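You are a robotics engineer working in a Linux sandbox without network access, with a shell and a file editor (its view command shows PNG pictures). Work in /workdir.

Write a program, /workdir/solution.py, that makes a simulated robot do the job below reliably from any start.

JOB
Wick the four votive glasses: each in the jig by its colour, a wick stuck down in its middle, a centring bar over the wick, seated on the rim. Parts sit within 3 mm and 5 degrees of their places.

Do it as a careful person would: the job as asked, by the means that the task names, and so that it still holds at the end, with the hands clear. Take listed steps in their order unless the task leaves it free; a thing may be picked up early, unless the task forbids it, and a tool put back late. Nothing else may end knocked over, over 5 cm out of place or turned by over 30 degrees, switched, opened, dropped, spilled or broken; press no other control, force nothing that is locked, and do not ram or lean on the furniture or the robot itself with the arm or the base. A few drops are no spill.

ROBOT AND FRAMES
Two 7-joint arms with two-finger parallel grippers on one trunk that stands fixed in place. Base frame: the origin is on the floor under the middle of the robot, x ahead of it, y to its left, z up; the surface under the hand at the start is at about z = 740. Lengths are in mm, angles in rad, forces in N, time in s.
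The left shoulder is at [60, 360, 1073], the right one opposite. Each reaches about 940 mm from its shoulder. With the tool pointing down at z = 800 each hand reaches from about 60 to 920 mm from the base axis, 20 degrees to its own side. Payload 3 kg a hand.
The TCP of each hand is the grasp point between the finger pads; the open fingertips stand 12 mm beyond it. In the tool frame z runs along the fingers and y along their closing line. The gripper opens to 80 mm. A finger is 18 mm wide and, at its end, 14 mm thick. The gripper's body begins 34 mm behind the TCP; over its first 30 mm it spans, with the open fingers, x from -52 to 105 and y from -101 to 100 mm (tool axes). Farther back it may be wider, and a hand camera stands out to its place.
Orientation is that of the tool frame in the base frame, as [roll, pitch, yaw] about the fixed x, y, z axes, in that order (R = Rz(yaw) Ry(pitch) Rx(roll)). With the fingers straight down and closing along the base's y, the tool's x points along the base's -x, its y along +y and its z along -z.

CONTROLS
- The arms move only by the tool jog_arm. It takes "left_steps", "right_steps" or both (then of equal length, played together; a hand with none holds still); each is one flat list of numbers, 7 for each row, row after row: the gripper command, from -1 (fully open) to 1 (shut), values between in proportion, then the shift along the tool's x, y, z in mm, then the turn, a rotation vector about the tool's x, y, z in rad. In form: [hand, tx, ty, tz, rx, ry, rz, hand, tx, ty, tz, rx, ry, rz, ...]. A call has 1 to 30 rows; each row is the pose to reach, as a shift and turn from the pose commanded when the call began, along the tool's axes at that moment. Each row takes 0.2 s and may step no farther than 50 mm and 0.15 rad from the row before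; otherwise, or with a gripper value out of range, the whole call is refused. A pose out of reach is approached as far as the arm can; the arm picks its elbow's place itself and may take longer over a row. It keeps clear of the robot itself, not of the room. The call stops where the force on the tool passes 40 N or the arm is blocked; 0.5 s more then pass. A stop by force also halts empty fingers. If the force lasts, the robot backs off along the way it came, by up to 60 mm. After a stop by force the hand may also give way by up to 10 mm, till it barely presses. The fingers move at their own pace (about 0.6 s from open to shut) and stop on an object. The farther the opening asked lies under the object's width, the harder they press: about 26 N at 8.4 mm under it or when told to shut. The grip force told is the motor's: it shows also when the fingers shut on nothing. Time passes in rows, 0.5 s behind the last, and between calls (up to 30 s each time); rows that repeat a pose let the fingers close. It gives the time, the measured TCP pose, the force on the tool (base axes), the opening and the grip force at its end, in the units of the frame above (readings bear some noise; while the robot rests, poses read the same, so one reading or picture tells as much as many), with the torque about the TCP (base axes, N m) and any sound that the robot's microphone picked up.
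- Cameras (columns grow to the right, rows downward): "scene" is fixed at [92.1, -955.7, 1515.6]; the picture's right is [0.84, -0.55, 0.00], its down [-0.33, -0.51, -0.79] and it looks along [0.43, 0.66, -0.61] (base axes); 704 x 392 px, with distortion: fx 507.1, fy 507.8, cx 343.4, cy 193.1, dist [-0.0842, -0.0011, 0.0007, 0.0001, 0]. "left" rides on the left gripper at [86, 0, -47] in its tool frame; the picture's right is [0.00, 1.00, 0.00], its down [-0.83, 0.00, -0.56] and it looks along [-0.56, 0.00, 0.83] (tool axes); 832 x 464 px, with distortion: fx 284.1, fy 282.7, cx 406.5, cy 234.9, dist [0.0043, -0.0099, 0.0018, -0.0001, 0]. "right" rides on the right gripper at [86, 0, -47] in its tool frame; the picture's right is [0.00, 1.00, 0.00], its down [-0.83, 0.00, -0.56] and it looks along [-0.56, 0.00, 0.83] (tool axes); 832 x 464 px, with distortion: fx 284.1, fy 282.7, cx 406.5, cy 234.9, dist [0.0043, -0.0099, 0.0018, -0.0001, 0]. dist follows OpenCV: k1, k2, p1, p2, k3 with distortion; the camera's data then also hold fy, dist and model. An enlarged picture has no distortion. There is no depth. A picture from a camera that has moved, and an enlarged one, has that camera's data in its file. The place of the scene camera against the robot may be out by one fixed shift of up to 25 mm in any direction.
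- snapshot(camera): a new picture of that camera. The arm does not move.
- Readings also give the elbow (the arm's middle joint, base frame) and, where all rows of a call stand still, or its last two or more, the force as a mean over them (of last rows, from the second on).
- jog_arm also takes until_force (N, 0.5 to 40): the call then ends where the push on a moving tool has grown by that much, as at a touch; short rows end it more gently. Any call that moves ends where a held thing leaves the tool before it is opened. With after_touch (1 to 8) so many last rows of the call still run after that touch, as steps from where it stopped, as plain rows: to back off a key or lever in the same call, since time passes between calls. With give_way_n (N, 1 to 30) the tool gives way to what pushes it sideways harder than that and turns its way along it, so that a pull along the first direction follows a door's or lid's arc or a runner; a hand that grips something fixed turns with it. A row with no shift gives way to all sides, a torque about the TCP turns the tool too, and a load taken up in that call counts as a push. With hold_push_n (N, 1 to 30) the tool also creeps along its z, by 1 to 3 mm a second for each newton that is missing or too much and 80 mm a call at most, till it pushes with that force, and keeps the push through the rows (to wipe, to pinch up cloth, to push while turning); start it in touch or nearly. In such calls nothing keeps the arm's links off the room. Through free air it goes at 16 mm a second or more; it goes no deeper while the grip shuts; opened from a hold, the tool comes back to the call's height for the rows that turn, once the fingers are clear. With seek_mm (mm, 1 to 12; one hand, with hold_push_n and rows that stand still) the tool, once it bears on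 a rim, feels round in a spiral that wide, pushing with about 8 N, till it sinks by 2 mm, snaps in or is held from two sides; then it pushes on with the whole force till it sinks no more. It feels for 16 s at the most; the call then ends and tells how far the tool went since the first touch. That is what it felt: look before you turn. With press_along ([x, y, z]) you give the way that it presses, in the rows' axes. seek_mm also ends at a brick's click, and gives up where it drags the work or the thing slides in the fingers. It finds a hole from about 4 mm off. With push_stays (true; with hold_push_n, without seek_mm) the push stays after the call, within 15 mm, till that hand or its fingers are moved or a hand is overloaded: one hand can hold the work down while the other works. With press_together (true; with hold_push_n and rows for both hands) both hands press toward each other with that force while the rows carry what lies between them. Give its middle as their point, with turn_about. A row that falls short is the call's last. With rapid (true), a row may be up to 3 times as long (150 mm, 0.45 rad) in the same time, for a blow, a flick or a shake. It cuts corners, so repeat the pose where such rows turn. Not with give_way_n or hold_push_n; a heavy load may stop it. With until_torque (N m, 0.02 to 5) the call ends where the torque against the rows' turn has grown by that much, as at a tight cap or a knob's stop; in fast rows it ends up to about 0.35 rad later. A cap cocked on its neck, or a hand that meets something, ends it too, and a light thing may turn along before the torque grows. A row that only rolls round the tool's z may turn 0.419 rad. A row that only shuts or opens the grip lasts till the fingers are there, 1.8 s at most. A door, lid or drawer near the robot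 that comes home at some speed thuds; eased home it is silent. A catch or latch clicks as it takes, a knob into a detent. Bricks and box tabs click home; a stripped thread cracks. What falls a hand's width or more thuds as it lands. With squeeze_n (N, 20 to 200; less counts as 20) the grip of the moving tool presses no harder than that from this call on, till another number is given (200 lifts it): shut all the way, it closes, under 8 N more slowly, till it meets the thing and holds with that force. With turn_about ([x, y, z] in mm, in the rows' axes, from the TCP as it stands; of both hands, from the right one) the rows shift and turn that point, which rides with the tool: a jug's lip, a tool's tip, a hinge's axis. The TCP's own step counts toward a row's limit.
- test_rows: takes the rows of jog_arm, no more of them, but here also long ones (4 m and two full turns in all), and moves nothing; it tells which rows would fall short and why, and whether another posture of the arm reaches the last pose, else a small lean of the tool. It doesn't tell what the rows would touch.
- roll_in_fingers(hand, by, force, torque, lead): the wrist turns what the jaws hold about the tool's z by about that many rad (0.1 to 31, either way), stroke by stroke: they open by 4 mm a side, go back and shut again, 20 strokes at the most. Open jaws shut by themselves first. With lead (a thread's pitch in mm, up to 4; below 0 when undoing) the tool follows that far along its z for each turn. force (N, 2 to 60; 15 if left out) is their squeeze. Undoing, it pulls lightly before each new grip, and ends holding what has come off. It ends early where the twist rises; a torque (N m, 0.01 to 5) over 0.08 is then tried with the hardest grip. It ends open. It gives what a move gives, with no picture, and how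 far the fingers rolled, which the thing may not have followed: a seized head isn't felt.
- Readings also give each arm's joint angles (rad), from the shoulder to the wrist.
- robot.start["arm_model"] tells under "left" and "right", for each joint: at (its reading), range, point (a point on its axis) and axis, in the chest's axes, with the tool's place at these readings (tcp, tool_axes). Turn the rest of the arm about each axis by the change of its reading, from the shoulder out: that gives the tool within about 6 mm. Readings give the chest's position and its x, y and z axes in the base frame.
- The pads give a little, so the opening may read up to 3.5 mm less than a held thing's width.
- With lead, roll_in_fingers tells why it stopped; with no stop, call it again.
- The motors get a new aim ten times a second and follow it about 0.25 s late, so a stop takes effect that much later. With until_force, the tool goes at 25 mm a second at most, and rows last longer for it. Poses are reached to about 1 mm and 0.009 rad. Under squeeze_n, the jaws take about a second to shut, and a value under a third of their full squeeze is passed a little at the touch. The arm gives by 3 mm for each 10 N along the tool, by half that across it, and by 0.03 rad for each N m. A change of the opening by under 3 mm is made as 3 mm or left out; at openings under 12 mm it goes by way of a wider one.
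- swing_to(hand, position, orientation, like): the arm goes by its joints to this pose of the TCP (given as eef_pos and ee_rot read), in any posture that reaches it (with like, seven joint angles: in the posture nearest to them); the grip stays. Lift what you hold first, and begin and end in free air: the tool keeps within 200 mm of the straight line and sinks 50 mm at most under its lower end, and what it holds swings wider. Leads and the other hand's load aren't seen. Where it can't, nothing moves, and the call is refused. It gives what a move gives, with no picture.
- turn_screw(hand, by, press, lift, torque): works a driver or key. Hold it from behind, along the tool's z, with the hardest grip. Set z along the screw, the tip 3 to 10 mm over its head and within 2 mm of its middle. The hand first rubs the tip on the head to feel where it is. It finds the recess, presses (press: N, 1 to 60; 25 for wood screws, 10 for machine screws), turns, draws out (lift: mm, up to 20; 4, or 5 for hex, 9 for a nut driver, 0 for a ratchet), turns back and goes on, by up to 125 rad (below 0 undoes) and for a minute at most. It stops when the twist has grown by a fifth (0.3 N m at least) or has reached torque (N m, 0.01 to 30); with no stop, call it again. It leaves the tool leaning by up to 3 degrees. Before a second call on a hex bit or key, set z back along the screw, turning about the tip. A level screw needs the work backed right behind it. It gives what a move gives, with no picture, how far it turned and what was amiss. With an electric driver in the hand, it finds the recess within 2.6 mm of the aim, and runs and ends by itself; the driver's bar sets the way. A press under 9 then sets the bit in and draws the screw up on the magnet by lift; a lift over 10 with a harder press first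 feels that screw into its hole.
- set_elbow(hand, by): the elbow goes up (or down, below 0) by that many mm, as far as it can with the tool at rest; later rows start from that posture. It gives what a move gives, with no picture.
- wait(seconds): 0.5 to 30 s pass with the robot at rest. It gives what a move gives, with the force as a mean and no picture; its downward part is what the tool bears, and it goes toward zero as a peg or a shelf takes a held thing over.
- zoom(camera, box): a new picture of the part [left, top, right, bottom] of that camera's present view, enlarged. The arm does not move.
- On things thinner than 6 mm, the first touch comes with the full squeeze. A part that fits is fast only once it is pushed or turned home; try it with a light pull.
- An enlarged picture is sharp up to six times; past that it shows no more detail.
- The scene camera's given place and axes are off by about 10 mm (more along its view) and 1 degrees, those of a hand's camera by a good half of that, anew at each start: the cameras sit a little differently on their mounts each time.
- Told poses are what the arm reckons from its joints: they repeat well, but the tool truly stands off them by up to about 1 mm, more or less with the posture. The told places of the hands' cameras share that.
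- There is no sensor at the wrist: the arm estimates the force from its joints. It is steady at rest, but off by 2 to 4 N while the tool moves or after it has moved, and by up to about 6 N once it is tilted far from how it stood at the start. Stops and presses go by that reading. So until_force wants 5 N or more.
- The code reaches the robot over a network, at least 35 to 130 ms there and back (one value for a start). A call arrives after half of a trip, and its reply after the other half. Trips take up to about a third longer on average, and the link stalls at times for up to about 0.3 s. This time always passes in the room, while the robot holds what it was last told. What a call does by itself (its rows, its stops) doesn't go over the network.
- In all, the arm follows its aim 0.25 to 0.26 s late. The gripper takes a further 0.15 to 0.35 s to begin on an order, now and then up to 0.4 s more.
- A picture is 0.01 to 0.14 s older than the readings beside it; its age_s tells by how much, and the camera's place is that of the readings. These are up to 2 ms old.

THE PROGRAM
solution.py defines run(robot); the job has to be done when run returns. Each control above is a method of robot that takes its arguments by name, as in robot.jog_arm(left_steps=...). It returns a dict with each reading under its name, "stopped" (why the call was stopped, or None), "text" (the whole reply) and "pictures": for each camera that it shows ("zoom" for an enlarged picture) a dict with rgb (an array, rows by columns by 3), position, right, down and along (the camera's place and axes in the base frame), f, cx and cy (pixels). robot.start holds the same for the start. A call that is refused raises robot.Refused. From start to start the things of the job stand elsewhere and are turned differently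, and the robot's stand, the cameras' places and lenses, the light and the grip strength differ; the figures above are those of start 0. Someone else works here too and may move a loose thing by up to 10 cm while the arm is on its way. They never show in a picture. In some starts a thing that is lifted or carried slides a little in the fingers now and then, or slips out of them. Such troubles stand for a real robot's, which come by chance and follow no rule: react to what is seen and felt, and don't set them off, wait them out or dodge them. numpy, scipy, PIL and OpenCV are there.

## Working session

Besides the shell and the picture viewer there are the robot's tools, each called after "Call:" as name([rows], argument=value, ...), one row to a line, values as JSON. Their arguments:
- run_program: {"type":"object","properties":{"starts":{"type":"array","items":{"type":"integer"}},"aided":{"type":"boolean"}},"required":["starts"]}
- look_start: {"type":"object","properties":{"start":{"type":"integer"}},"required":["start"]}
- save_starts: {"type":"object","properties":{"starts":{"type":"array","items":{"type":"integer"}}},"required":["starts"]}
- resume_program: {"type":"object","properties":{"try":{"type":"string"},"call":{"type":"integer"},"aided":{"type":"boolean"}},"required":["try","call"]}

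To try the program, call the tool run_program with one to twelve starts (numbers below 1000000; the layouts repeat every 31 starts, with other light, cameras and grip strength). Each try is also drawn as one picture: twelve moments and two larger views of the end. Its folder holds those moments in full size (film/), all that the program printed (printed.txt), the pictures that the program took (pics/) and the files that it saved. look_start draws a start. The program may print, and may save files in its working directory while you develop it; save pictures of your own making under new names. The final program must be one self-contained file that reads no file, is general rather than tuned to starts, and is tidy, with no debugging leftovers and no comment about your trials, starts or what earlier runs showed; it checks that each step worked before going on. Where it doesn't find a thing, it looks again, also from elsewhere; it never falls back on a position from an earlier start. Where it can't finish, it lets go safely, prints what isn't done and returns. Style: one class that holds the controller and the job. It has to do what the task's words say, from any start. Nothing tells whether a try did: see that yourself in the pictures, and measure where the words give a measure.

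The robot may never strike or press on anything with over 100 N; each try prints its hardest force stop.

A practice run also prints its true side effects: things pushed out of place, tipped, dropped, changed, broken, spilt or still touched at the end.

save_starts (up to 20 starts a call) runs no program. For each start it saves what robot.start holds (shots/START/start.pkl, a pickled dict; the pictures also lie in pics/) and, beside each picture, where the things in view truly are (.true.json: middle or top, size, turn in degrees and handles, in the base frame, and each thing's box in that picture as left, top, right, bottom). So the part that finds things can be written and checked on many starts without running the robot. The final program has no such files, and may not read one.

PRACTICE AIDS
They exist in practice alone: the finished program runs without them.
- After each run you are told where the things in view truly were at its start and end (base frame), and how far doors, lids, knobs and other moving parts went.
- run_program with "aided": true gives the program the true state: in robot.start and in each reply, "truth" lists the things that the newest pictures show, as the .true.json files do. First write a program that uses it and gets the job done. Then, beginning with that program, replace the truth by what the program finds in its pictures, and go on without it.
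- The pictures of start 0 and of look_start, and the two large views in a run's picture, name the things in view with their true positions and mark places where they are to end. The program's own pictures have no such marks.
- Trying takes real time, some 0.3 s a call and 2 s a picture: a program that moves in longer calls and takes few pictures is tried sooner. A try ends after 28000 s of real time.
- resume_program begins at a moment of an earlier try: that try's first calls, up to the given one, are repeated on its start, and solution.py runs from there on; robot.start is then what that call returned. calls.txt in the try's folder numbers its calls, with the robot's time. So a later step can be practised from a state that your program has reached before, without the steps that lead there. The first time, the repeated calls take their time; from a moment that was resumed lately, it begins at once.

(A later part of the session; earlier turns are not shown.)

View /workdir/runs/031_start500/film.png

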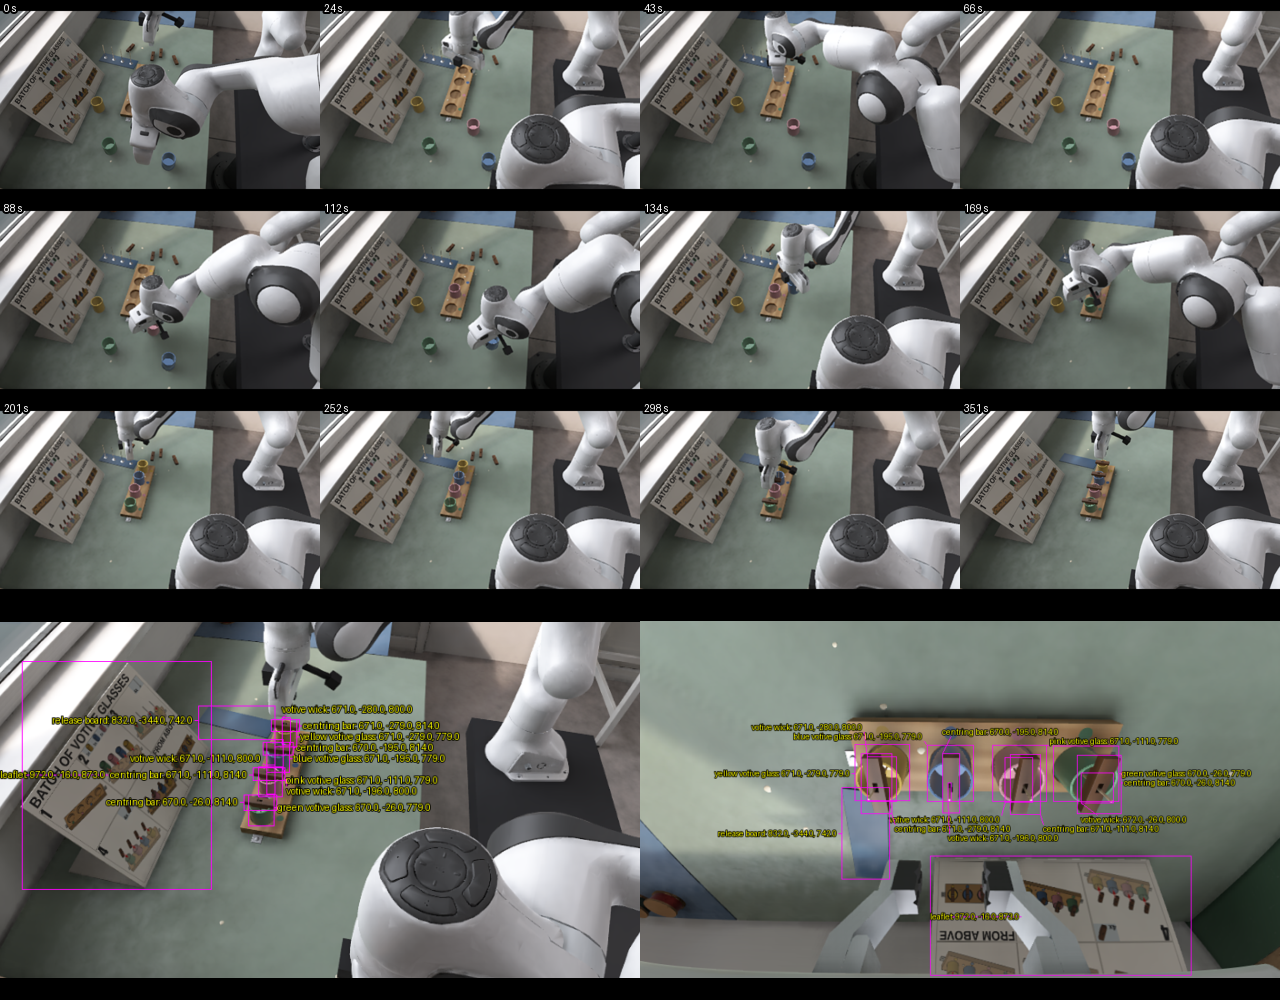

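View /workdir/runs/031_start508/film.png

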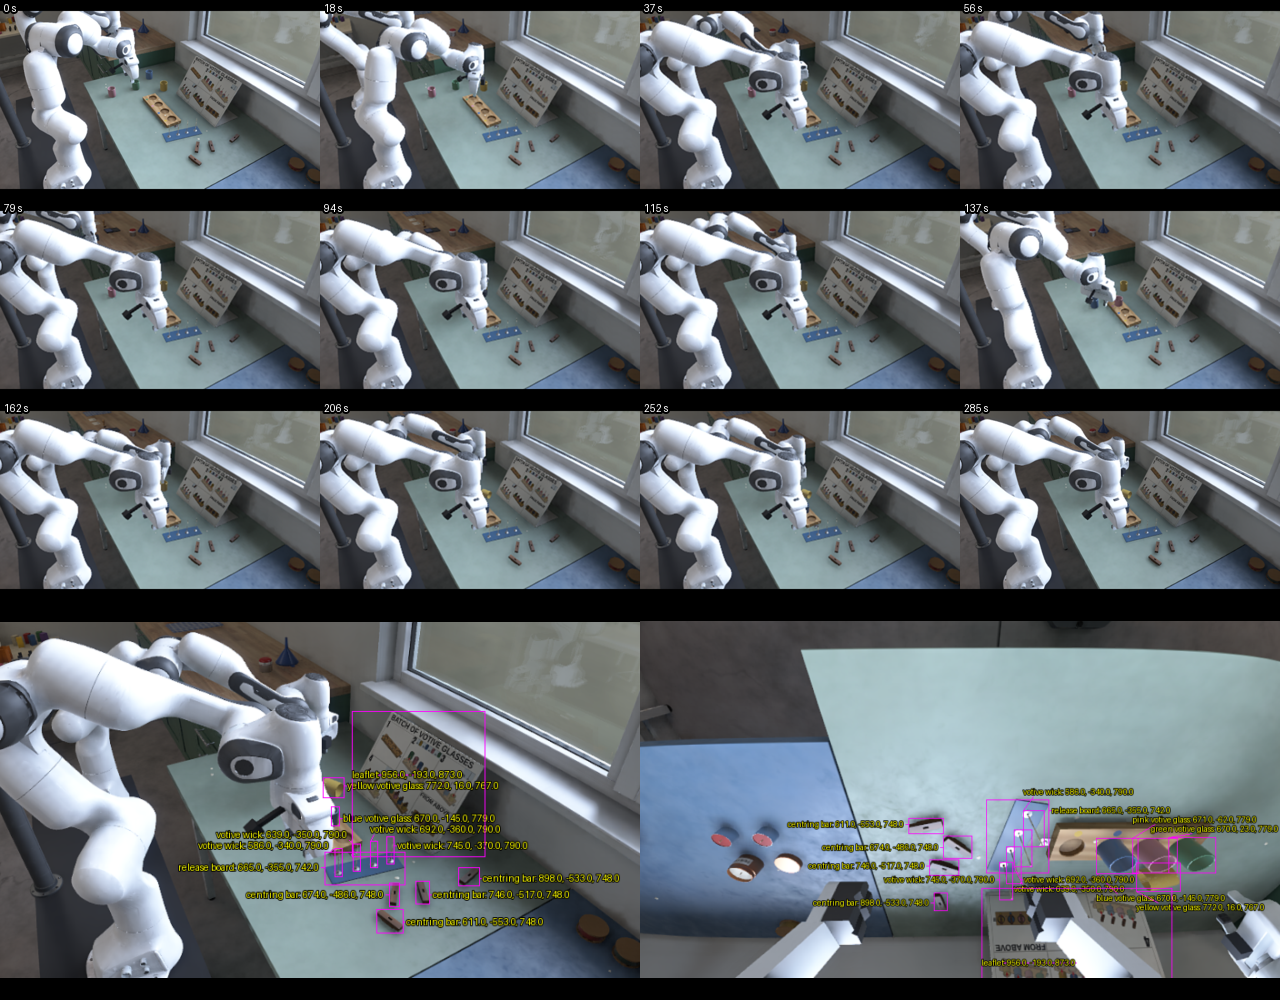

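```bash
cd /workdir; cat src/p3.py; cat dev/off.py; ls dev
```

```text
# ---------------------------------------------------------------- reach and clearance

def arm_measures(model, chest):
    points, axes = np.array(model["point"]), np.array(model["axis"])
    forearm, hand = points[4] - points[3], model["tcp"] - points[5]
    return Record(shoulder=points[1] + chest, upper=np.linalg.norm(points[3] - points[1]),
                  fore=np.linalg.norm(forearm), bend=np.arccos(abs(unit(forearm) @ axes[4])),
                  crank=np.linalg.norm(np.cross(hand, axes[6])), hand=abs(hand @ axes[6]),
                  roll_sign=-np.sign(axes[6] @ model["tool_axes"][2]), roll_range=model["range"][6])


def posture(arm, poses):
    """Wrist, elbow and spare reach of an arm with its elbow up, and whether the poses suit it."""
    def dot(a, b):
        return (a * b).sum(-1, keepdims=True)
    axes = tool_axes(poses)
    ahead, fingers = -axes[..., 0], axes[..., 2]
    flange = poses[:, :3] - arm.hand * fingers
    forearm = unit(flange - arm.shoulder)
    for _ in range(6):
        out = unit(forearm - fingers * dot(forearm, fingers))
        wrist = flange - arm.crank * out
        span = wrist - arm.shoulder
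        length, way = np.sqrt(dot(span, span)), unit(span)
        above = unit(UP - way * way[:, 2:])
        angle = np.arccos(np.clip((arm.fore ** 2 + length ** 2 - arm.upper ** 2)
                                  / (2 * arm.fore * length), -1, 1))
        forearm = np.cos(angle + arm.bend) * way - np.sin(angle + arm.bend) * above
    plain = poses[:, 3] - bearing(span)
    swivel = wrap(np.arctan2(dot(np.cross(ahead, out), fingers), dot(ahead, out))[:, 0] - plain)
    roll = arm.roll_sign * (plain + swivel)
    spare = arm.upper + arm.fore - length[:, 0]
    possible = ((spare > 2) & (length[:, 0] > 230)
                & (dot(forearm, fingers)[:, 0] < 0.97) & (np.abs(swivel) < 1.4)
                & (roll > arm.roll_range[0] + 0.2) & (roll < arm.roll_range[1] - 0.2))
    return Record(wrist=wrist, hinge=np.cross(fingers, out), spare=spare, roll=roll,
                  elbow=wrist - arm.fore * (np.cos(angle) * way - np.sin(angle) * above),
                  possible=possible)


def balls(xs, ys, zs, radius):
    return grid(xs, ys, zs, [radius]).reshape(-1, 4).astype(float)


def hand_balls(opening):
    """Rows of [x, y, z, radius] in the tool frame that wrap the fingers, hand and camera."""
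    sides = np.array([-1, 1])
    return np.vstack([
        balls((-4.5, 4.5), sides * (opening / 2 + 4.5), (-2, 7), 5.5),
        balls((-4.5, 4.5), sides * (opening / 2 + 9.5), (-2, 7), 5.5),
        balls((-4, 4), sides * (opening / 2 + 14), (-13,), 7),
        balls((-4, 4), sides * (opening / 2 + 17), (-26,), 9),
        balls((-10, 10), np.linspace(-90, 90, 11), (-49, -72, -96), 16),
        balls((-40,), (-8, 8), (-60, -75), 17),
        [(91, 0, -69, 26), (65, 0, -83, 12), (42, 0, -93, 12)],
        balls((0,), (-72, 72), (-135,), 28),
        balls((0,), (0,), (-140, -195, -250), 52)])


def thing_balls(kind):
    """The same for a thing, in its own frame; a glass is given room to slide down."""
    if kind == "glass":
        rings = np.vstack([circle(0, 0, z, GLASS_RADIUS - 5, 14)[:, :3] for z in (-5, 26, 57)])
        return np.c_[rings, np.full(len(rings), 6.0)]
    if kind == "wick":
        return np.vstack([balls((-6, 6), (-6, 6), (3,), 4),
                          balls((0,), (0,), np.arange(15, WICK_HEIGHT, 15), 3)])
    return balls(np.linspace(-30, 30, 7), (-3, 3), (6, 10), 7)


def gaps_to_block(points, block):
    """Distances to a block that stands on the table: an oblong grown by a radius, with a top."""
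    local = (points - block.p) @ turn(UP, block.yaw)
    beyond = np.abs(local[..., :2]) - block.half
    aside = (np.linalg.norm(np.maximum(beyond, 0), axis=-1) + np.minimum(beyond.max(-1), 0)
             - block.radius)
    over = points[..., 2] - block.top
    gaps = np.where((aside > 0) & (over > 0), np.hypot(aside, over), np.maximum(aside, over))
    if block.lean:
        before = (local[..., 2] * np.sin(block.lean)
                  - (local[..., 0] + block.half[0]) * np.cos(block.lean))
        gaps = np.maximum(gaps, before - block.radius)
    return gaps


def make_block(p, yaw, half, radius, height, lean=0.0):
    return Record(p=p, yaw=yaw, half=np.array(half), radius=radius, top=p[2] + height, lean=lean)


def board_under(feet):
    """The block of the board on which the wicks stand in a row."""
    if len(feet) < 2:
        return None
    middle = np.mean(feet, 0)
    row = np.linalg.svd(feet - middle)[2][0]
    return make_block(np.r_[middle[:2], TABLE_Z], bearing(row), BOARD_HALF, 0, BOARD_HEIGHT)


def blocks_of(thing):
    if thing.kind == "glass":
        half, slant = thing.R[:, 2] * GLASS_HEIGHT / 2, np.hypot(*thing.R[:2, 2])
        return [make_block(thing.p + half, bearing(half), (slant * GLASS_HEIGHT / 2, 0),
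                           GLASS_RADIUS, half[2] + slant * GLASS_RADIUS)]
    if thing.kind == "wick":
        return [make_block(thing.p, 0, (0, 0), 4, WICK_HEIGHT)]
    return [make_block(thing.p, heading(thing.R), BAR_HALF, 0, BAR_HEIGHT)]


def lean_to_stand(axis):
    """The hand's lean at which an axis, given in the tool frame, points up."""
    return np.arctan2(-axis[..., 0], -axis[..., 2])


def way_to_set(axis):
    """The lean for setting down a thing with that axis, the tilt left, and if it will lie."""
    lean = lean_to_stand(axis)
    lying = np.abs(lean - np.clip(lean, *LEAN_RANGE)) > SAFE_TILT
    lean = lean - lying * np.sign(lean) * np.pi / 2
    within = np.clip(lean, *LEAN_RANGE)
    return Record(lean=within, tilt=np.abs(lean - within), lying=lying)


def grasps(thing):
    """Ways to take a thing, in groups of one width: poses, opening and a cost for each pose."""
    leans = np.radians(np.arange(-45, 46, 2.5))

    def group(width, opening, yaws, point, cost=0.0, tilts=(0,)):
        poses = grid([0], [0], [0], yaws, leans, np.radians(tilts)).reshape(-1, 6)
        axes = tool_axes(poses)
        poses[:, :3] = point - PAD_AT[2] * axes[..., 2]
        tips = np.abs(axes[:, 2]) @ (7, opening / 2 + 13, 12)
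        lift = np.maximum(TABLE_Z + 2.5 + tips - poses[:, 2], 0)
        poses[:, :3] += lift[:, None] * unit(UP - axes[..., 1] * axes[:, 2:, 1])
        return Record(width=width, opening=opening, poses=poses, cost=cost)

    def righting(tilt, lying):
        """Grasps by which a tipped glass is stood up, or laid where that can be done next."""
        axis = thing.R[:, 2]
        yaws = ALL_YAWS if axis[2] < -0.9 else bearing(axis) + np.pi * np.arange(-2, 3)
        point = thing.p + axis * (17 if axis[2] < -0.5 else GLASS_HEIGHT - 17)
        found = group(2 * GLASS_RADIUS, 72, yaws, point, 6 * (tilt + lying))
        way = way_to_set(axis @ tool_axes(found.poses))
        found.poses = found.poses[(way.lying == lying) & (way.tilt <= tilt)]
        return found

    if thing.kind == "glass" and not upright(thing):
        return [righting(tilt, False) for tilt in (0, 0.2, SAFE_TILT)] + [righting(0.1, True)]
    if thing.kind == "glass":
        return [group(2 * GLASS_RADIUS, 72, ALL_YAWS, thing.p + (GLASS_HEIGHT - 17) * UP)]
    if thing.kind == "wick":
        return [group(2 * WICK_RADIUS, 24, ALL_YAWS, thing.p + (WICK_HEIGHT - 18) * UP)]
    along = heading(thing.R) + np.pi * np.arange(-2, 3)
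    point = thing.p + (BAR_HEIGHT - 1.2) * UP
    across = [group(2 * BAR_HALF[1], opening, along, point + shift * thing.R[:, 0],
                    cost + abs(shift) / 25, np.arange(-12, 13, 4))
              for shift in (0, -14, 14) for opening, cost in ((34, 0.0), (28, 0.3))]
    endwise = [group(2 * BAR_HALF[0], FULL_OPENING, along + np.pi / 2,
                     point - 2 * UP + shift * thing.R[:, 1], 1.5 + abs(shift) / 50)
               for shift in (0, -7, 7)]
    askew = [group(2 * BAR_HALF[1], opening, np.r_[along - skew, along + skew],
                   point + shift * thing.R[:, 0], 3 + skew)
             for shift in (0, -22, 22) for skew, opening in ((0.45, 48), (0.85, 70))]
    return across + endwise + askew


def suits_laying(width, pose):
    """Whether a bar held so can be seated without the fingertips meeting the rim."""
    return width <= 2 * BAR_HALF[1] and abs(pose[4]) < 0.2
import sys,os,glob,pickle,json,time
os.chdir('/workdir')
for k in '1234': exec(open(f'src/p{k}.py').read())
np.set_printoptions(precision=2,suppress=True,linewidth=200)
class Run:
    def __init__(s,name,start='*'):
        s.dir=glob.glob(f'runs/{int(name):03d}_start{start}')[0]
        s.d=pickle.load(open(s.dir+'/dbg.pkl','rb'))
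        files=sorted([f for f in glob.glob(s.dir+'/pics/*.png') if not os.path.basename(f).startswith('000')],key=lambda f:int(os.path.basename(f).split('_')[0]))
        files=files[len(files)-len(s.d['views']):]
        s.v={v['n']:dict(v,file=f) for v,f in zip(s.d['views'],files)}
    def view(s,n):
        m=s.v[n]; pic=dict(m['pic'],rgb=cv2.imread(m['file'])[...,::-1].copy())
        cam=Record(offset=m['offset'],mount=s.d['mounts'][m['hand']].copy(),table=s.d['tables'][m['hand']])
        v=make_view(pic,cam,m['opening']); v.rgb=pic['rgb']; v.truth=m['truth']; v.hand=m['hand']
        v.held=m['held'][m['hand']] and Record(**m['held'][m['hand']]); v.file=m['file']
        return v
def draw(v,items,img=None):
    img=v.rgb[...,::-1].copy() if img is None else img
    for k,(shape,R,p) in enumerate(items):
        px,_=image_outline(v,outline_in(v,shape,R,p),R,p)
        for q in px: cv2.circle(img,(int(q[0]*16),int(q[1]*16)),14,[(0,0,255),(255,0,0),(0,255,0),(0,255,255)][k%4],-1,cv2.LINE_AA,4)
    return img
base.py
col.py
core0.py
ed.py
j0.py
j1.py
joints.py
leaf.png
lf.py
m_left_0.jpg
m_left_12.jpg
m_left_24.jpg
m_right_0.jpg
m_right_12.jpg
m_right_24.jpg
m_scene_0.jpg
m_scene_12.jpg
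m_scene_24.jpg
mont.py
moved.py
odd.py
off.py
p4_old.py
p4_v2.py
sb.sh
slow.py
sol_012.py
t.jpg
t1.py
t_cal.py
t_down.py
t_held.py
t_leaf.py
t_one.py
t_plan.py
t_reach.py
t_right.py
t_start.py
t_stray.py
t_wick.py
tile.py
timing.py
v_lying.py
v_lying2.py
v_mouth.py
v_none.py
```

```bash
cd /workdir; cat src/p1.py
```

```text
"""Wick four votive glasses: glasses into the jig, then the wicks, then the centring bars.

Lengths are in mm and angles in rad. A hand's pose is [x, y, z, yaw, lean, tilt]: with the
angles at zero the fingers point down and close along the base's y; lean turns them about
their closing line, away from the hand camera, and tilt takes that line out of level. A thing
has a frame (R, p) in the middle of its underside, with z up when it stands.
"""
import itertools
from types import SimpleNamespace as Record

import cv2
import numpy as np
from scipy.optimize import least_squares, linear_sum_assignment
from scipy.spatial.transform import Rotation

HANDS = ("left", "right")
UP = np.array([0.0, 0.0, 1.0])
TABLE_Z = 740.0
WORK_CENTRE, WORK_HALF = (650.0, -230.0), (370.0, 690.0)

JIG_HALF, JIG_HEIGHT = (49.0, 168.0), 22.0
POCKET_X, POCKET_YS, POCKET_FLOOR = 8.0, (-126.0, -42.0, 42.0, 126.0), 8.0
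DOT_X, DOT_RADIUS = -36.0, 8.4
GLASS_RADIUS, GLASS_BORE, GLASS_HEIGHT, GLASS_FLOOR, GLASS_HEEL = 27.0, 24.0, 62.0, 6.0, 3.0
WICK_RADIUS, WICK_HEIGHT, TAB_RADIUS, TAB_HEIGHT = 1.3, 92.0, 10.0, 1.5
BAR_HALF, BAR_HEIGHT, BAR_BOSS, SLOT_HALF = (36.0, 9.0), 16.0, 4.0, (6.0, 2.5)
BOARD_HALF, BOARD_HEIGHT, WICK_PITCH = (110.0, 35.0), 4.0, 54.0
LEAFLET_HALF, LEAFLET_LENGTH, LEAFLET_LEAN, LEAFLET_DEPTH = 210.0, 302.0, 0.51, 195.0

# Tints: log(red / green) and log(blue / green), less those of the table.
TINTS = {"yellow": (0.24, -0.51), "blue": (-0.13, 0.29),
         "pink": (0.36, 0.11), "green": (-0.22, -0.15)}

CAMERA_AT = np.array([86.0, 0.0, -47.5])
CAMERA_AXES = np.array([[0.0, 1.0, 0.0], [-0.8268, 0.0, -0.5625], [-0.5625, 0.0, 0.8268]]).T
FULL_OPENING = 80.0
PAD_AT = np.array([0.0, 0.0, 3.0])

STAGES = ("glass in the jig", "wick stuck down", "bar on the rim")
WICK_PRESS, BAR_PRESS = 13.0, 11.0
ROWS_PER_CALL = 9
ALL_YAWS = np.radians(np.arange(-270, 271, 10.0))
LEAN_RANGE = (-1.05, 0.79)
SAFE_TILT = 0.45  # A glass that is let go at this tilt falls back on its foot.

HOME = {"left": (390, 370, 1060, 0, 0, 0), "right": (390, -500, 1060, 0, 0, 0)}
LOOKOUTS = {"left": [(410, 90, 1080, 0, 0, 0), (610, 110, 1040, 0, 0, 0)],
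            "right": [(450, -260, 1090, 0, 0, 0), (620, -540, 1035, 0, -0.15, 0),
                      (440, -560, 1035, 0, -0.15, 0)]}


# ---------------------------------------------------------------- geometry

def unit(v):
    return v / (np.linalg.norm(v, axis=-1, keepdims=True) + 1e-9)


def wrap(angle, period=2 * np.pi):
    return (angle + period / 2) % period - period / 2


def turn(axis, angles):
    """Rotation matrices about one axis."""
    return Rotation.from_rotvec(np.multiply.outer(angles, axis)).as_matrix()


def bearing(v):
    return np.arctan2(v[..., 1], v[..., 0])


def heading(R):
    return bearing(R[:, 0])


def upright(thing):
    return thing.R[2, 2] > np.cos(0.09)


def tool_axes(poses):
    """The tool's orientation for one pose or many."""
    angles = np.asarray(poses)[..., [3, 5, 4]] * (1, 1, -1)
    return Rotation.from_euler("ZXY", angles).as_matrix() * (-1, 1, -1)


def tool_angles(R):
    return Rotation.from_matrix(R * (-1, 1, -1)).as_euler("ZXY")[[0, 2, 1]] * (1, -1, 1)


def raised(pose, by):
    return pose + np.multiply.outer(by, [0, 0, 1, 0, 0, 0])


def grid(*axes):
    return np.stack(np.meshgrid(*axes, indexing="ij"), -1)


# ---------------------------------------------------------------- outlines
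# An outline lists a thing's visible edges as rows of [point, tangent] in its own frame,
# for a camera at `eye` in that frame.

def circle(x, y, z, radius, count):
    a = np.linspace(0, 2 * np.pi, count, endpoint=False)
    return np.c_[x + radius * np.cos(a), y + radius * np.sin(a), z + 0 * a,
                 -np.sin(a), np.cos(a), 0 * a]


def line(start, end, count):
    along = np.subtract(end, start)
    points = start + np.outer((np.arange(count) + 1) / (count + 1), along)
    return np.c_[points, np.tile(unit(along), (count, 1))]


def rectangle(half, z, counts):
    x, y = half
    return np.vstack([line((-x, k * y, z), (x, k * y, z), counts[0]) for k in (-1, 1)]
                     + [line((k * x, -y, z), (k * x, y, z), counts[1]) for k in (-1, 1)])


def flanks(eye, radius, low, high, count):
    """The two silhouette lines of an upright cylinder."""
    distance = np.hypot(eye[0], eye[1])
    if distance < radius + 15:
        return np.empty((0, 6))
    angles = np.arctan2(eye[1], eye[0]) + np.array([-1, 1]) * np.arccos(radius / distance)
    return np.vstack([line((x, y, low), (x, y, high), count)
                      for x, y in radius * np.c_[np.cos(angles), np.sin(angles)]])


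def rim_outline(eye):
    return np.vstack([circle(0, 0, GLASS_HEIGHT, r, 48) for r in (GLASS_RADIUS, GLASS_BORE)])


def bridged_rim_outline(eye):
    rim = rim_outline(eye)
    return rim[np.abs(rim[:, 1]) > BAR_HALF[1] + 3]


def glass_outline(eye):
    def near_side(edge):
        return edge[((eye[:2] - edge[:, :2]) * edge[:, :2]).sum(1) > 0]
    foot, lip = (circle(0, 0, z, GLASS_RADIUS, 48) for z in (GLASS_HEEL, GLASS_HEIGHT))
    return np.vstack([rim_outline(eye) if eye[2] > GLASS_HEIGHT + 8 else near_side(lip),
                      foot if eye[2] < 0 else near_side(foot),
                      flanks(eye, GLASS_RADIUS, 0, GLASS_HEIGHT, 12)])


def tab_outline(eye):
    return circle(0, 0, TAB_HEIGHT, TAB_RADIUS, 40)


def wick_outline(eye):
    return np.vstack([tab_outline(eye), flanks(eye, WICK_RADIUS, 6, WICK_HEIGHT, 16)])


def pinched_wick_outline(eye):
    """A wick looks narrower between the fingers."""
    across = unit(np.cross(UP, eye))
    narrow = np.eye(3) - 0.12 * np.outer(across, across)
    return (wick_outline(eye).reshape(-1, 3) @ narrow).reshape(-1, 6)


def wick_end_outline(eye):
    return np.vstack([circle(0, 0, WICK_HEIGHT, WICK_RADIUS, 16),
                      flanks(eye, WICK_RADIUS, WICK_HEIGHT - 14, WICK_HEIGHT, 10)])


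def bar_outline(eye):
    lower = rectangle(BAR_HALF, BAR_BOSS, (20, 6))
    outward = np.sign(lower[:, :2]) * np.abs(lower[:, [4, 3]])
    facing = (unit(eye - lower[:, :3])[:, :2] * outward).sum(1) > 0.1
    lower[np.abs(lower[:, 0]) < 19, 2] = 0
    return np.vstack([rectangle(BAR_HALF, BAR_HEIGHT, (20, 8)), lower[facing],
                      rectangle(SLOT_HALF, BAR_HEIGHT, (8, 5))])


def jig_outline(eye):
    return np.vstack([rectangle(JIG_HALF, JIG_HEIGHT, (44, 16))]
                     + [circle(DOT_X, y, JIG_HEIGHT, DOT_RADIUS, 24) for y in POCKET_YS])


def leaflet_outline(eye):
    """The card's border and ruled panels; its frame is in the middle of its lower edge."""
    def at(y, t):
        return t * np.sin(LEAFLET_LEAN), y, 2 + t * np.cos(LEAFLET_LEAN)
    return np.vstack([line(at(-LEAFLET_HALF, t), at(LEAFLET_HALF, t), 20) for t in (0, 140)]
                     + [line(at(y, 0), at(y, 270), 10)
                        for y in (-LEAFLET_HALF, -67.3, 67.3, LEAFLET_HALF)])


# ---------------------------------------------------------------- camera
# A view is a picture with the tool's frame (R, p) and the record of its camera. The
# camera's `mount` is its shift and turn away from the nominal place on the hand.

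def tool_frame_of(picture):
    axes = np.array([picture["right"], picture["down"], picture["along"]]).T
    R = Rotation.from_matrix(axes @ CAMERA_AXES.T).as_matrix()
    return R, np.asarray(picture["position"]) - R @ CAMERA_AT


def make_view(picture, camera, opening):
    R, p = tool_frame_of(picture)
    image = cv2.GaussianBlur(np.asarray(picture["rgb"], np.float32), (0, 0), 0.8)
    view = Record(R=R, p=p + camera.offset, camera=camera, image=image, blurred={},
                  focal=np.array([picture["f"], picture.get("fy", picture["f"])]),
                  centre=np.array([picture["cx"], picture["cy"]]),
                  distortion=picture.get("dist", np.zeros(5)))
    log = np.log(image + 8)
    view.colour = np.dstack([log[..., 0] - log[..., 1], log[..., 2] - log[..., 1], log[..., 1]])

    # Edge directions as doubled angles, of a length that saturates for clear edges.
    gx, gy = (cv2.Sobel(image, cv2.CV_32F, *d, scale=1 / 8) for d in ((1, 0), (0, 1)))
    xx, yy, xy = (gx * gx).sum(2), (gy * gy).sum(2), (gx * gy).sum(2)
    grain = max(3.0, 5 * float(np.median((xx + yy)[::4, ::4])))
    view.edges = np.dstack([xx - yy, 2 * xy]) / (xx + yy + grain)[..., None]
    view.faint = np.sqrt(grain)

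    view.clear = np.zeros(image.shape[:2], np.float32)
    view.clear[4:-4, 4:-4] = 1
    sections = [(13, -0.3, 15), (-7, -0.3, 15), (-24, 7, 25), (-36, 7, 25)]
    for side, part in itertools.product((-1, 1), zip(sections, sections[1:])):
        corners = [(x, side * (opening / 2 + y), z)
                   for z, *ys in part for y in ys for x in (-10.5, 10.5)]
        pixels = project(view, view.p + np.array(corners) @ R.T)
        cv2.fillConvexPoly(view.clear, cv2.convexHull(pixels.astype(np.int32)), 0)
    view.edges *= view.clear[..., None]
    return view


def eye_of(view):
    return view.p + view.R @ (CAMERA_AT + view.camera.mount[:3])


def project(view, points):
    axes = view.R @ CAMERA_AXES @ Rotation.from_rotvec(view.camera.mount[3:]).as_matrix()
    q = (points - eye_of(view)) @ axes
    depth = np.maximum(q[..., 2], 1.0)
    x, y = np.clip(q[..., 0] / depth, -9, 9), np.clip(q[..., 1] / depth, -9, 9)
    if np.any(view.distortion):
        k1, k2, p1, p2, k3 = view.distortion
        r = np.minimum(x * x + y * y, 4.0)
        gain = 1 + r * (k1 + r * (k2 + r * k3))
        x, y = (x * gain + 2 * p1 * x * y + p2 * (r + 2 * x * x),
                y * gain + 2 * p2 * x * y + p1 * (r + 2 * y * y))
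    return np.stack([x, y], -1) * view.focal + view.centre


def sample(layer, pixels):
    """A picture layer's values at a two-dimensional array of pixels; zero outside it."""
    return cv2.remap(layer, pixels.astype(np.float32), None, cv2.INTER_LINEAR)


def level_grid(centre, half, step, z):
    xs, ys = (c + np.arange(-h, h + step / 2, step) for c, h in zip(centre, half))
    return grid(xs, ys, [z])[:, :, 0]


def colours_at(view, points):
    """Tints and log brightness against the table's, and whether the points are in sight."""
    pixels = project(view, points)
    seen = sample(view.clear, pixels)
    return (sample(view.colour, pixels) - view.camera.table) * seen[..., None], seen


def table_colour(view):
    pixels = project(view, level_grid(WORK_CENTRE, (200, 450), 5, TABLE_Z))
    return np.median(sample(view.colour, pixels)[sample(view.clear, pixels) > 0.9], axis=0)


def ramp(value, low, high):
    return np.clip((value - low) / (high - low), 0, 1).astype(np.float32)


def likeness(colours, tint):
    """From 0 to 1: how well colours match a tint, which glare may have paled."""
    length = np.linalg.norm(tint)
    along = colours[..., :2] @ np.array(tint) / length
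    across = np.abs(colours[..., :2] @ np.array([-tint[1], tint[0]])) / length
    return (ramp(along, 0.2 * length, 0.5 * length)
            * ramp(np.arctan2(across, along), 0.55, 0.3))


def peaks(score, least, spacing, most):
    """Indices of the highest peaks of a map, at least `spacing` cells from each other."""
    score, found = score.astype(np.float32), []
    while len(found) < most and score.max() > least:
        i, j = np.unravel_index(score.argmax(), score.shape)
        found.append((i, j))
        cv2.circle(score, (int(j), int(i)), spacing, -1.0, -1)
    return found


def mean_over(layer, mask):
    return cv2.filter2D(layer, -1, (mask / mask.sum()).astype(np.float32),
                        borderType=cv2.BORDER_CONSTANT)


# ---------------------------------------------------------------- fitting outlines

def image_outline(view, outline, R, p):
    """Pixels and edge normals of an outline, for one frame or many."""
    R = np.swapaxes(R, -1, -2)
    points = outline[:, :3] @ R + p[..., None, :]
    pixels = project(view, points)
    along = unit(project(view, points + 0.2 * outline[:, 3:] @ R) - pixels)
    return pixels, along[..., ::-1] * (1, -1)


def agreement(view, outline, R, p, blur):
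    """For many frames: how well each outline point lies along an edge, and if it is in sight."""
    blur = round(min(max(blur, 0.5), 8.0) * 2) / 2
    if blur not in view.blurred:
        view.blurred[blur] = cv2.GaussianBlur(view.edges, (0, 0), blur)
    pixels, n = image_outline(view, outline, R, p)
    field = sample(view.blurred[blur], pixels)
    return (field[..., 0] * (n[..., 0] ** 2 - n[..., 1] ** 2)
            + field[..., 1] * 2 * n[..., 0] * n[..., 1]), sample(view.clear, pixels)


def mean_in_sight(scores, seen):
    return scores.sum(1) / np.maximum(seen.sum(1), 0.5 * seen.shape[1])


def nearest_edges(view, outline, R, p, reach):
    """The outline's points that have an edge within `reach` pixels, with edge and normal."""
    pixels, normals = image_outline(view, outline, R, p)
    steps = np.arange(-reach - 1, reach + 1.01, 0.5)
    across = pixels[:, None] + steps[:, None] * normals[:, None]
    along = (normals[:, ::-1] * (1, -1))[:, None]
    profile = sum(sample(view.image, across + k * along) for k in (-1.3, 0, 1.3)) / 3
    slope = np.linalg.norm(profile[:, 2:] - profile[:, :-2], axis=2)
    before, here, after = slope[:, :-2], slope[:, 1:-1], slope[:, 2:]
    strength = here * ((here > before) & (here >= after) & (here > view.faint))
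    best = (np.sqrt(strength) * np.exp(-(steps[2:-2] / reach) ** 2)).argmax(1)
    at = np.arange(len(best)), best
    bend = np.minimum(before[at] - 2 * here[at] + after[at], -1e-6)
    shift = steps[2:-2][best] + 0.25 * (before[at] - after[at]) / bend
    good = (strength[at] > 0) & (sample(view.clear, across).min(1) > 0.9)
    return outline[good, :3], (pixels + shift[:, None] * normals)[good], normals[good]


def scale_at(view, point):
    """Pixels to the mm at a point."""
    return view.focal[0] / np.linalg.norm(point - eye_of(view))


def outline_in(view, shape, R, p):
    return shape((eye_of(view) - p) @ R)


def refine(views, shape, frame, x, spread, reaches):
    """Least-squares fit of an outline to the edges near it; `frame` maps x to (R, p)."""
    for reach in reaches:
        R, p = frame(x)
        found = [nearest_edges(v, outline_in(v, shape, R, p), R, p, reach) for v in views]

        def misses(y):
            R, p = frame(y)
            return np.concatenate([((project(v, points @ R.T + p) - edges) * normals).sum(1)
                                   for v, (points, edges, normals) in zip(views, found)]
                                  + [y / spread])
        x = least_squares(misses, x, loss="cauchy", f_scale=reach / 4, x_scale=spread,
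                          max_nfev=15).x
    return x


def support(views, shape, R, p):
    """From 0 to 1: how much of an outline the pictures bear out."""
    parts = [agreement(v, outline_in(v, shape, R, p), R[None], p[None], 0.5) for v in views]
    return mean_in_sight(*(np.hstack(part) for part in zip(*parts)))[0]


def best_trial(views, shape, frame, spans, steps):
    """Of a grid of x within `spans`, the one at which an outline fits best, and its score."""
    trials = grid(*[np.arange(-round(s / d), round(s / d) + 1) * d
                    for s, d in zip(spans, steps)]).reshape(-1, len(spans))
    R, p = frame(np.zeros(len(spans)))
    score = -0.03 * ((trials / spans) ** 2).mean(1)
    for view in views:
        outline, blur = outline_in(view, shape, R, p), 0.5 * steps[0] * scale_at(view, p)
        for i in range(0, len(trials), 2000):
            chunk = slice(i, i + 2000)
            score[chunk] += mean_in_sight(*agreement(view, outline, *frame(trials[chunk]), blur))
    return trials[score.argmax()], score.max()


def fit(views, shape, frame, spans, steps):
    """Search x within `spans` for the frame in which an outline fits best, then refine it."""
    x, _ = best_trial(views, shape, frame, spans, steps)
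    reach = np.clip(1.2 * steps[0] * max(scale_at(v, frame(x)[1]) for v in views), 2.5, 7)
    x = refine(views, shape, frame, x, np.array(spans, float), (reach, 2.5, 2))
    R, p = frame(x)
    return Record(R=R, p=p, x=x, support=support(views, shape, R, p))


def sliding(p, R=np.eye(3)):
    """Frames of a thing on a level surface, by x = [shift in x and y] and, if given, its turn."""
    def frame(x):
        angle = x[..., 2] if x.shape[-1] > 2 else 0 * x[..., 0]
        return turn(UP, angle) @ R, p + x[..., :2] @ np.eye(3)[:2]
    return frame


def tumbling(middle, R):
    """Frames of a glass, by x = [shift of its middle, turn about its own x and y]."""
    def frame(x):
        turned = R @ Rotation.from_rotvec(x[..., 3:] @ np.eye(3)[:2]).as_matrix()
        return turned, middle + x[..., :3] - turned[..., 2] * GLASS_HEIGHT / 2
    return frame
```

```bash
cd /workdir; cat src/p2.py
```

```text
# ---------------------------------------------------------------- finding things

def best_oblongs(layer, half, border, step, yaw_count):
    """For each cell: how well the layer fills an oblong but not its border, and at what yaw."""
    size = int((np.hypot(*half) + border[1]) / step)
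    offsets = grid(*[np.arange(-size, size + 1) * step] * 2)
    yaws = np.linspace(-np.pi / 2, np.pi / 2, yaw_count, endpoint=False)
    scores = []
    for yaw in yaws:
        beyond = (np.abs(offsets @ turn(UP, yaw)[:2, :2]) - half).max(-1)
        inside, around = beyond <= 0, (beyond > border[0]) & (beyond <= border[1])
        kernel = (inside / inside.sum() - around / around.sum()).astype(np.float32)
        scores.append(cv2.filter2D(layer, -1, kernel, borderType=cv2.BORDER_REPLICATE))
    return np.max(scores, 0), yaws[np.argmax(scores, 0)]


def find_dot(view, near):
    """The centre of the round spot near a point, and how much it differs from all around it."""
    points = level_grid(near, (38, 38), 1, near[2])
    colours, seen = colours_at(view, points)
    tints = cv2.GaussianBlur(colours[..., :2], (0, 0), 1.5)
    middle = cv2.GaussianBlur(colours[..., :2], (0, 0), 4)
    ring = np.round(circle(0, 0, 0, DOT_RADIUS + 2.5, 12)[:, :2]).astype(int)
    contrast = np.min([np.linalg.norm(np.roll(tints, shift, (0, 1)) - middle, axis=2)
                       * np.roll(seen, shift, (0, 1)) for shift in ring], 0) * seen
    inner = contrast[12:-12, 12:-12]
    i, j = np.unravel_index(inner.argmax(), inner.shape)
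    return points[i + 12, j + 12], inner[i, j]


def find_dots(view, R, p):
    """The pixels of the jig's dots, as far as they show and agree, given its rough frame."""
    expected = p + np.array([(DOT_X, y, JIG_HEIGHT) for y in POCKET_YS]) @ R.T
    spots, contrasts = map(np.array, zip(*[find_dot(view, point) for point in expected]))
    offsets = spots - expected
    agree = (np.linalg.norm(offsets[:, None] - offsets, axis=2)
             < 4 + 0.07 * np.abs(np.subtract.outer(POCKET_YS, POCKET_YS)))
    groups = [list(group) for size in range(len(spots) + 1)
              for group in itertools.combinations(np.flatnonzero(contrasts > 0.06), size)
              if agree[np.ix_(group, group)].all()]
    best = max(groups, key=lambda group: contrasts[group].sum())
    return Record(R=R, p=p + offsets[best].sum(0) / max(len(best), 1),
                  contrast=contrasts[best].sum(), dots={i: project(view, spots[i]) for i in best})


def find_jig(view):
    """The wooden jig's rough frame and its dots, or None."""
    points = level_grid(WORK_CENTRE, WORK_HALF, 4, TABLE_Z + JIG_HEIGHT)
    colours, _ = colours_at(view, points)
    wood = ramp(colours[..., 0] - colours[..., 1], 0.12, 0.27) * ramp(colours[..., 0], 0.05, 0.12)
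    score, yaws = best_oblongs(wood, JIG_HALF, (0, 24), 4, 60)
    for at in peaks(score, 0.4, 30, 3):
        jig = max((find_dots(view, turn(UP, yaws[at] + flip), points[at] - JIG_HEIGHT * UP)
                   for flip in (0, np.pi)), key=lambda way: way.contrast)
        if len(jig.dots) >= 3:
            return jig
    return None


def calibrate(sightings):
    """Set a camera's mount from (view, rough jig) pairs; gives the jig as that hand finds it."""
    views = [view for view, _ in sightings]
    camera, first = views[0].camera, sightings[0][1]
    place = sliding(first.p, first.R)
    spread = np.array([50, 50, 0.3, 10, 10, 10, 0.02, 0.02, 0.02])

    def frame(x):
        camera.mount = x[3:].copy()
        return place(x[:3])

    def dot_misses(x):
        R, p = frame(x)
        return np.concatenate([project(view, p + R @ (DOT_X, POCKET_YS[i], JIG_HEIGHT)) - pixel
                               for view, jig in sightings for i, pixel in jig.dots.items()]
                              + [x / spread])
    x = least_squares(dot_misses, np.zeros(9), loss="soft_l1", x_scale=spread).x
    R, p = frame(refine(views, jig_outline, frame, x, spread, (5, 3, 2, 2)))
    return Record(R=R, p=p, support=min(support([v], jig_outline, R, p) for v in views))


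def dot_colours(views, jig):
    """The colours' names in the order of the pockets."""
    spots = np.array([circle(DOT_X, y, JIG_HEIGHT, 3, 8)[:, :3] for y in POCKET_YS])
    tints = sum(colours_at(view, spots @ jig.R.T + jig.p)[0].sum(1) for view in views)[:, :2]
    _, order = linear_sum_assignment(-unit(tints) @ unit(np.array(list(TINTS.values()))).T)
    return [list(TINTS)[k] for k in order]


def find_leaflet(views, jig):
    """The leaflet that stands behind the jig."""
    frame = sliding(jig.p + (220, 0, 0))
    rough = fit(views, leaflet_outline, frame, (170, 300, 0.42), (10, 10, 0.06))
    return fit(views, leaflet_outline, sliding(rough.p, rough.R), (15, 15, 0.06), (3, 3, 0.015))


def find_glasses(view):
    rims = level_grid(WORK_CENTRE, WORK_HALF, 2, TABLE_Z + GLASS_HEIGHT)
    at_rim, _ = colours_at(view, rims)
    at_waist, _ = colours_at(view, rims - 45 * UP)
    radius = np.linalg.norm(grid(*[np.arange(-40, 41, 2)] * 2), axis=-1)
    disc, ring = radius < GLASS_RADIUS, (radius > GLASS_RADIUS + 2) & (radius < 38)
    for colour, tint in TINTS.items():
        like = likeness(at_rim, tint)
        score = (0.7 * mean_over(like, disc) + 0.3 * mean_over(likeness(at_waist, tint), disc)
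                 - 0.8 * mean_over(like, ring))
        for at in peaks(score, 0.25, 25, 3):
            glass = fit([view], glass_outline, sliding(rims[at] - GLASS_HEIGHT * UP),
                        (16, 16), (2, 2))
            if glass.support > 0.45:
                yield Record(kind="glass", colour=colour, R=glass.R, p=glass.p,
                             merit=glass.support * score[at])


def colour_patches(views, colour):
    """Points at which some views show a patch of a glass's colour and size."""
    points = level_grid(WORK_CENTRE, np.add(WORK_HALF, 80), 4, TABLE_Z + 38)
    like = seen = 0
    for view in views:
        colours, clear = colours_at(view, points)
        steep = unit(eye_of(view) - points)[..., 2] > 0.55
        like, seen = like + steep * likeness(colours, TINTS[colour]), seen + steep * clear
    like /= np.maximum(seen, 1)
    radius = np.linalg.norm(grid(*[np.arange(-68, 69, 4)] * 2), axis=-1)
    score = mean_over(like, radius < 26) - mean_over(like, (radius > 52) & (radius < 68))
    return [points[at] for at in peaks(score, 0.15, 10, 2)]


def find_stray_glass(views, colour):
    """A glass however it stands or lies, from close views out of several directions, or None."""
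    def evidence(glass):
        core = glass.p + grid((-12, 12), (-12, 12), (15, 31, 47)).reshape(1, -1, 3) @ glass.R.T
        return (glass.support - 0.4) * sum(
            len(outline_in(view, glass_outline, glass.R, glass.p))
            * ramp(likeness(colours_at(view, core)[0], TINTS[colour]).mean(), 0.1, 0.5)
            for view in views)
    attitudes = [turn(UP, yaw) @ turn((0, 1, 0), tilt) for tilt in np.radians(range(0, 91, 15))
                 for yaw in np.linspace(0, 2 * np.pi, 1 + int(23 * np.sin(tilt)), False)]
    frames = [tumbling(p, R) for p in colour_patches(views, colour) for R in attitudes]
    search = (16, 16, 16, 0.15, 0.15), (4, 4, 4, 1, 1)
    frames.sort(key=lambda frame: -best_trial(views, glass_outline, frame, *search)[1])
    glass = max((fit(views, glass_outline, frame, *search) for frame in frames[:14]),
                key=evidence, default=None)
    if glass is None or evidence(glass) < 25:
        return None
    return Record(kind="glass", colour=colour, p=glass.p,
                  R=np.eye(3) if upright(glass) else glass.R)


def find_wicks(view):
    feet = level_grid(WORK_CENTRE, WORK_HALF, 1.5, TABLE_Z + BOARD_HEIGHT)
    pixels = project(view, feet + TAB_HEIGHT * UP)

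    def facing(field, direction):
        x, y = np.moveaxis(unit(direction), -1, 0).astype(np.float32)
        return field[..., 0] * (y * y - x * x) - field[..., 1] * 2 * x * y

    # A round tab on the board with a stem that runs straight up from its middle.
    field, (per_x, per_y) = sample(view.edges, pixels), np.gradient(pixels, axis=(0, 1))
    tab = 0
    for x, y, _, tx, ty, _ in circle(0, 0, 0, TAB_RADIUS / 1.5, 16)[:8]:
        edge = facing(field, tx * per_x + ty * per_y)
        tab = tab + sum(np.roll(edge, (round(k * x), round(k * y)), (0, 1)) for k in (-1, 1)) / 16
    feet = np.array([feet[at] for at in peaks(tab, 0.3, 4, 60)]).reshape(-1, 3)
    stem = line((0, 0, 10), (0, 0, WICK_HEIGHT), 16)
    for foot in feet:
        along = agreement(view, stem, np.eye(3), foot[None], 2.5 * scale_at(view, foot))[0]
        if np.median(along) > 0.1:
            wick = fit([view], wick_outline, sliding(foot), (3, 3), (1, 1))
            if wick.support > 0.45:
                yield Record(kind="wick", colour=None, R=wick.R, p=wick.p, merit=wick.support)


def bar_likeness(colours):
    """From 0 to 1: how much colours look like the bars' dark brown."""
    return (ramp(colours[..., 0], 0.08, 0.18) * ramp(colours[..., 1], 0.16, 0.08)
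            * ramp(colours[..., 2], 0.25, 0.0))


def find_bars(view):
    points = level_grid(WORK_CENTRE, WORK_HALF, 2, TABLE_Z + 10)
    score, yaws = best_oblongs(bar_likeness(colours_at(view, points)[0]), BAR_HALF, (7, 15), 2, 24)
    for at in peaks(score, 0.5, 11, 10):
        bar = fit([view], bar_outline, sliding(points[at] - 10 * UP, turn(UP, yaws[at])),
                  (9, 9, 0.2), (1.5, 1.5, 0.05))
        if bar.support > 0.45:
            yield Record(kind="bar", colour=None, R=bar.R, p=bar.p, merit=bar.support * score[at])


FINDERS = {"glass": find_glasses, "wick": find_wicks, "bar": find_bars}


def apart(one, other):
    return np.linalg.norm((one.p - other.p)[:2])


def coincide(one, other):
    return apart(one, other) < (40 if one.kind == "glass" else 16)


def things_in(views, kind):
    """The things of a kind that some views show, those that most views bear out first."""
    sightings = [(thing.merit * np.sqrt(scale_at(view, thing.p)), index, thing)
                 for index, view in enumerate(views) for thing in FINDERS[kind](view)]
    things = []
    for merit, index, thing in sorted(sightings, key=lambda sighting: -sighting[0]):
        same = next((t for t in things if coincide(t, thing)), None)
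        if same is None:
            things.append(same := Record(**vars(thing), votes={}))
        same.votes.setdefault(index, merit)
    for thing in things:
        in_row = [t for t in things if kind == "wick" and abs(apart(t, thing) - WICK_PITCH) < 4]
        thing.merit = (sum(thing.votes.values())
                       + 0.4 * max((sum(t.votes.values()) for t in in_row), default=0))
    return sorted((t for t in things if t.merit > 0.55), key=lambda t: -t.merit)
```

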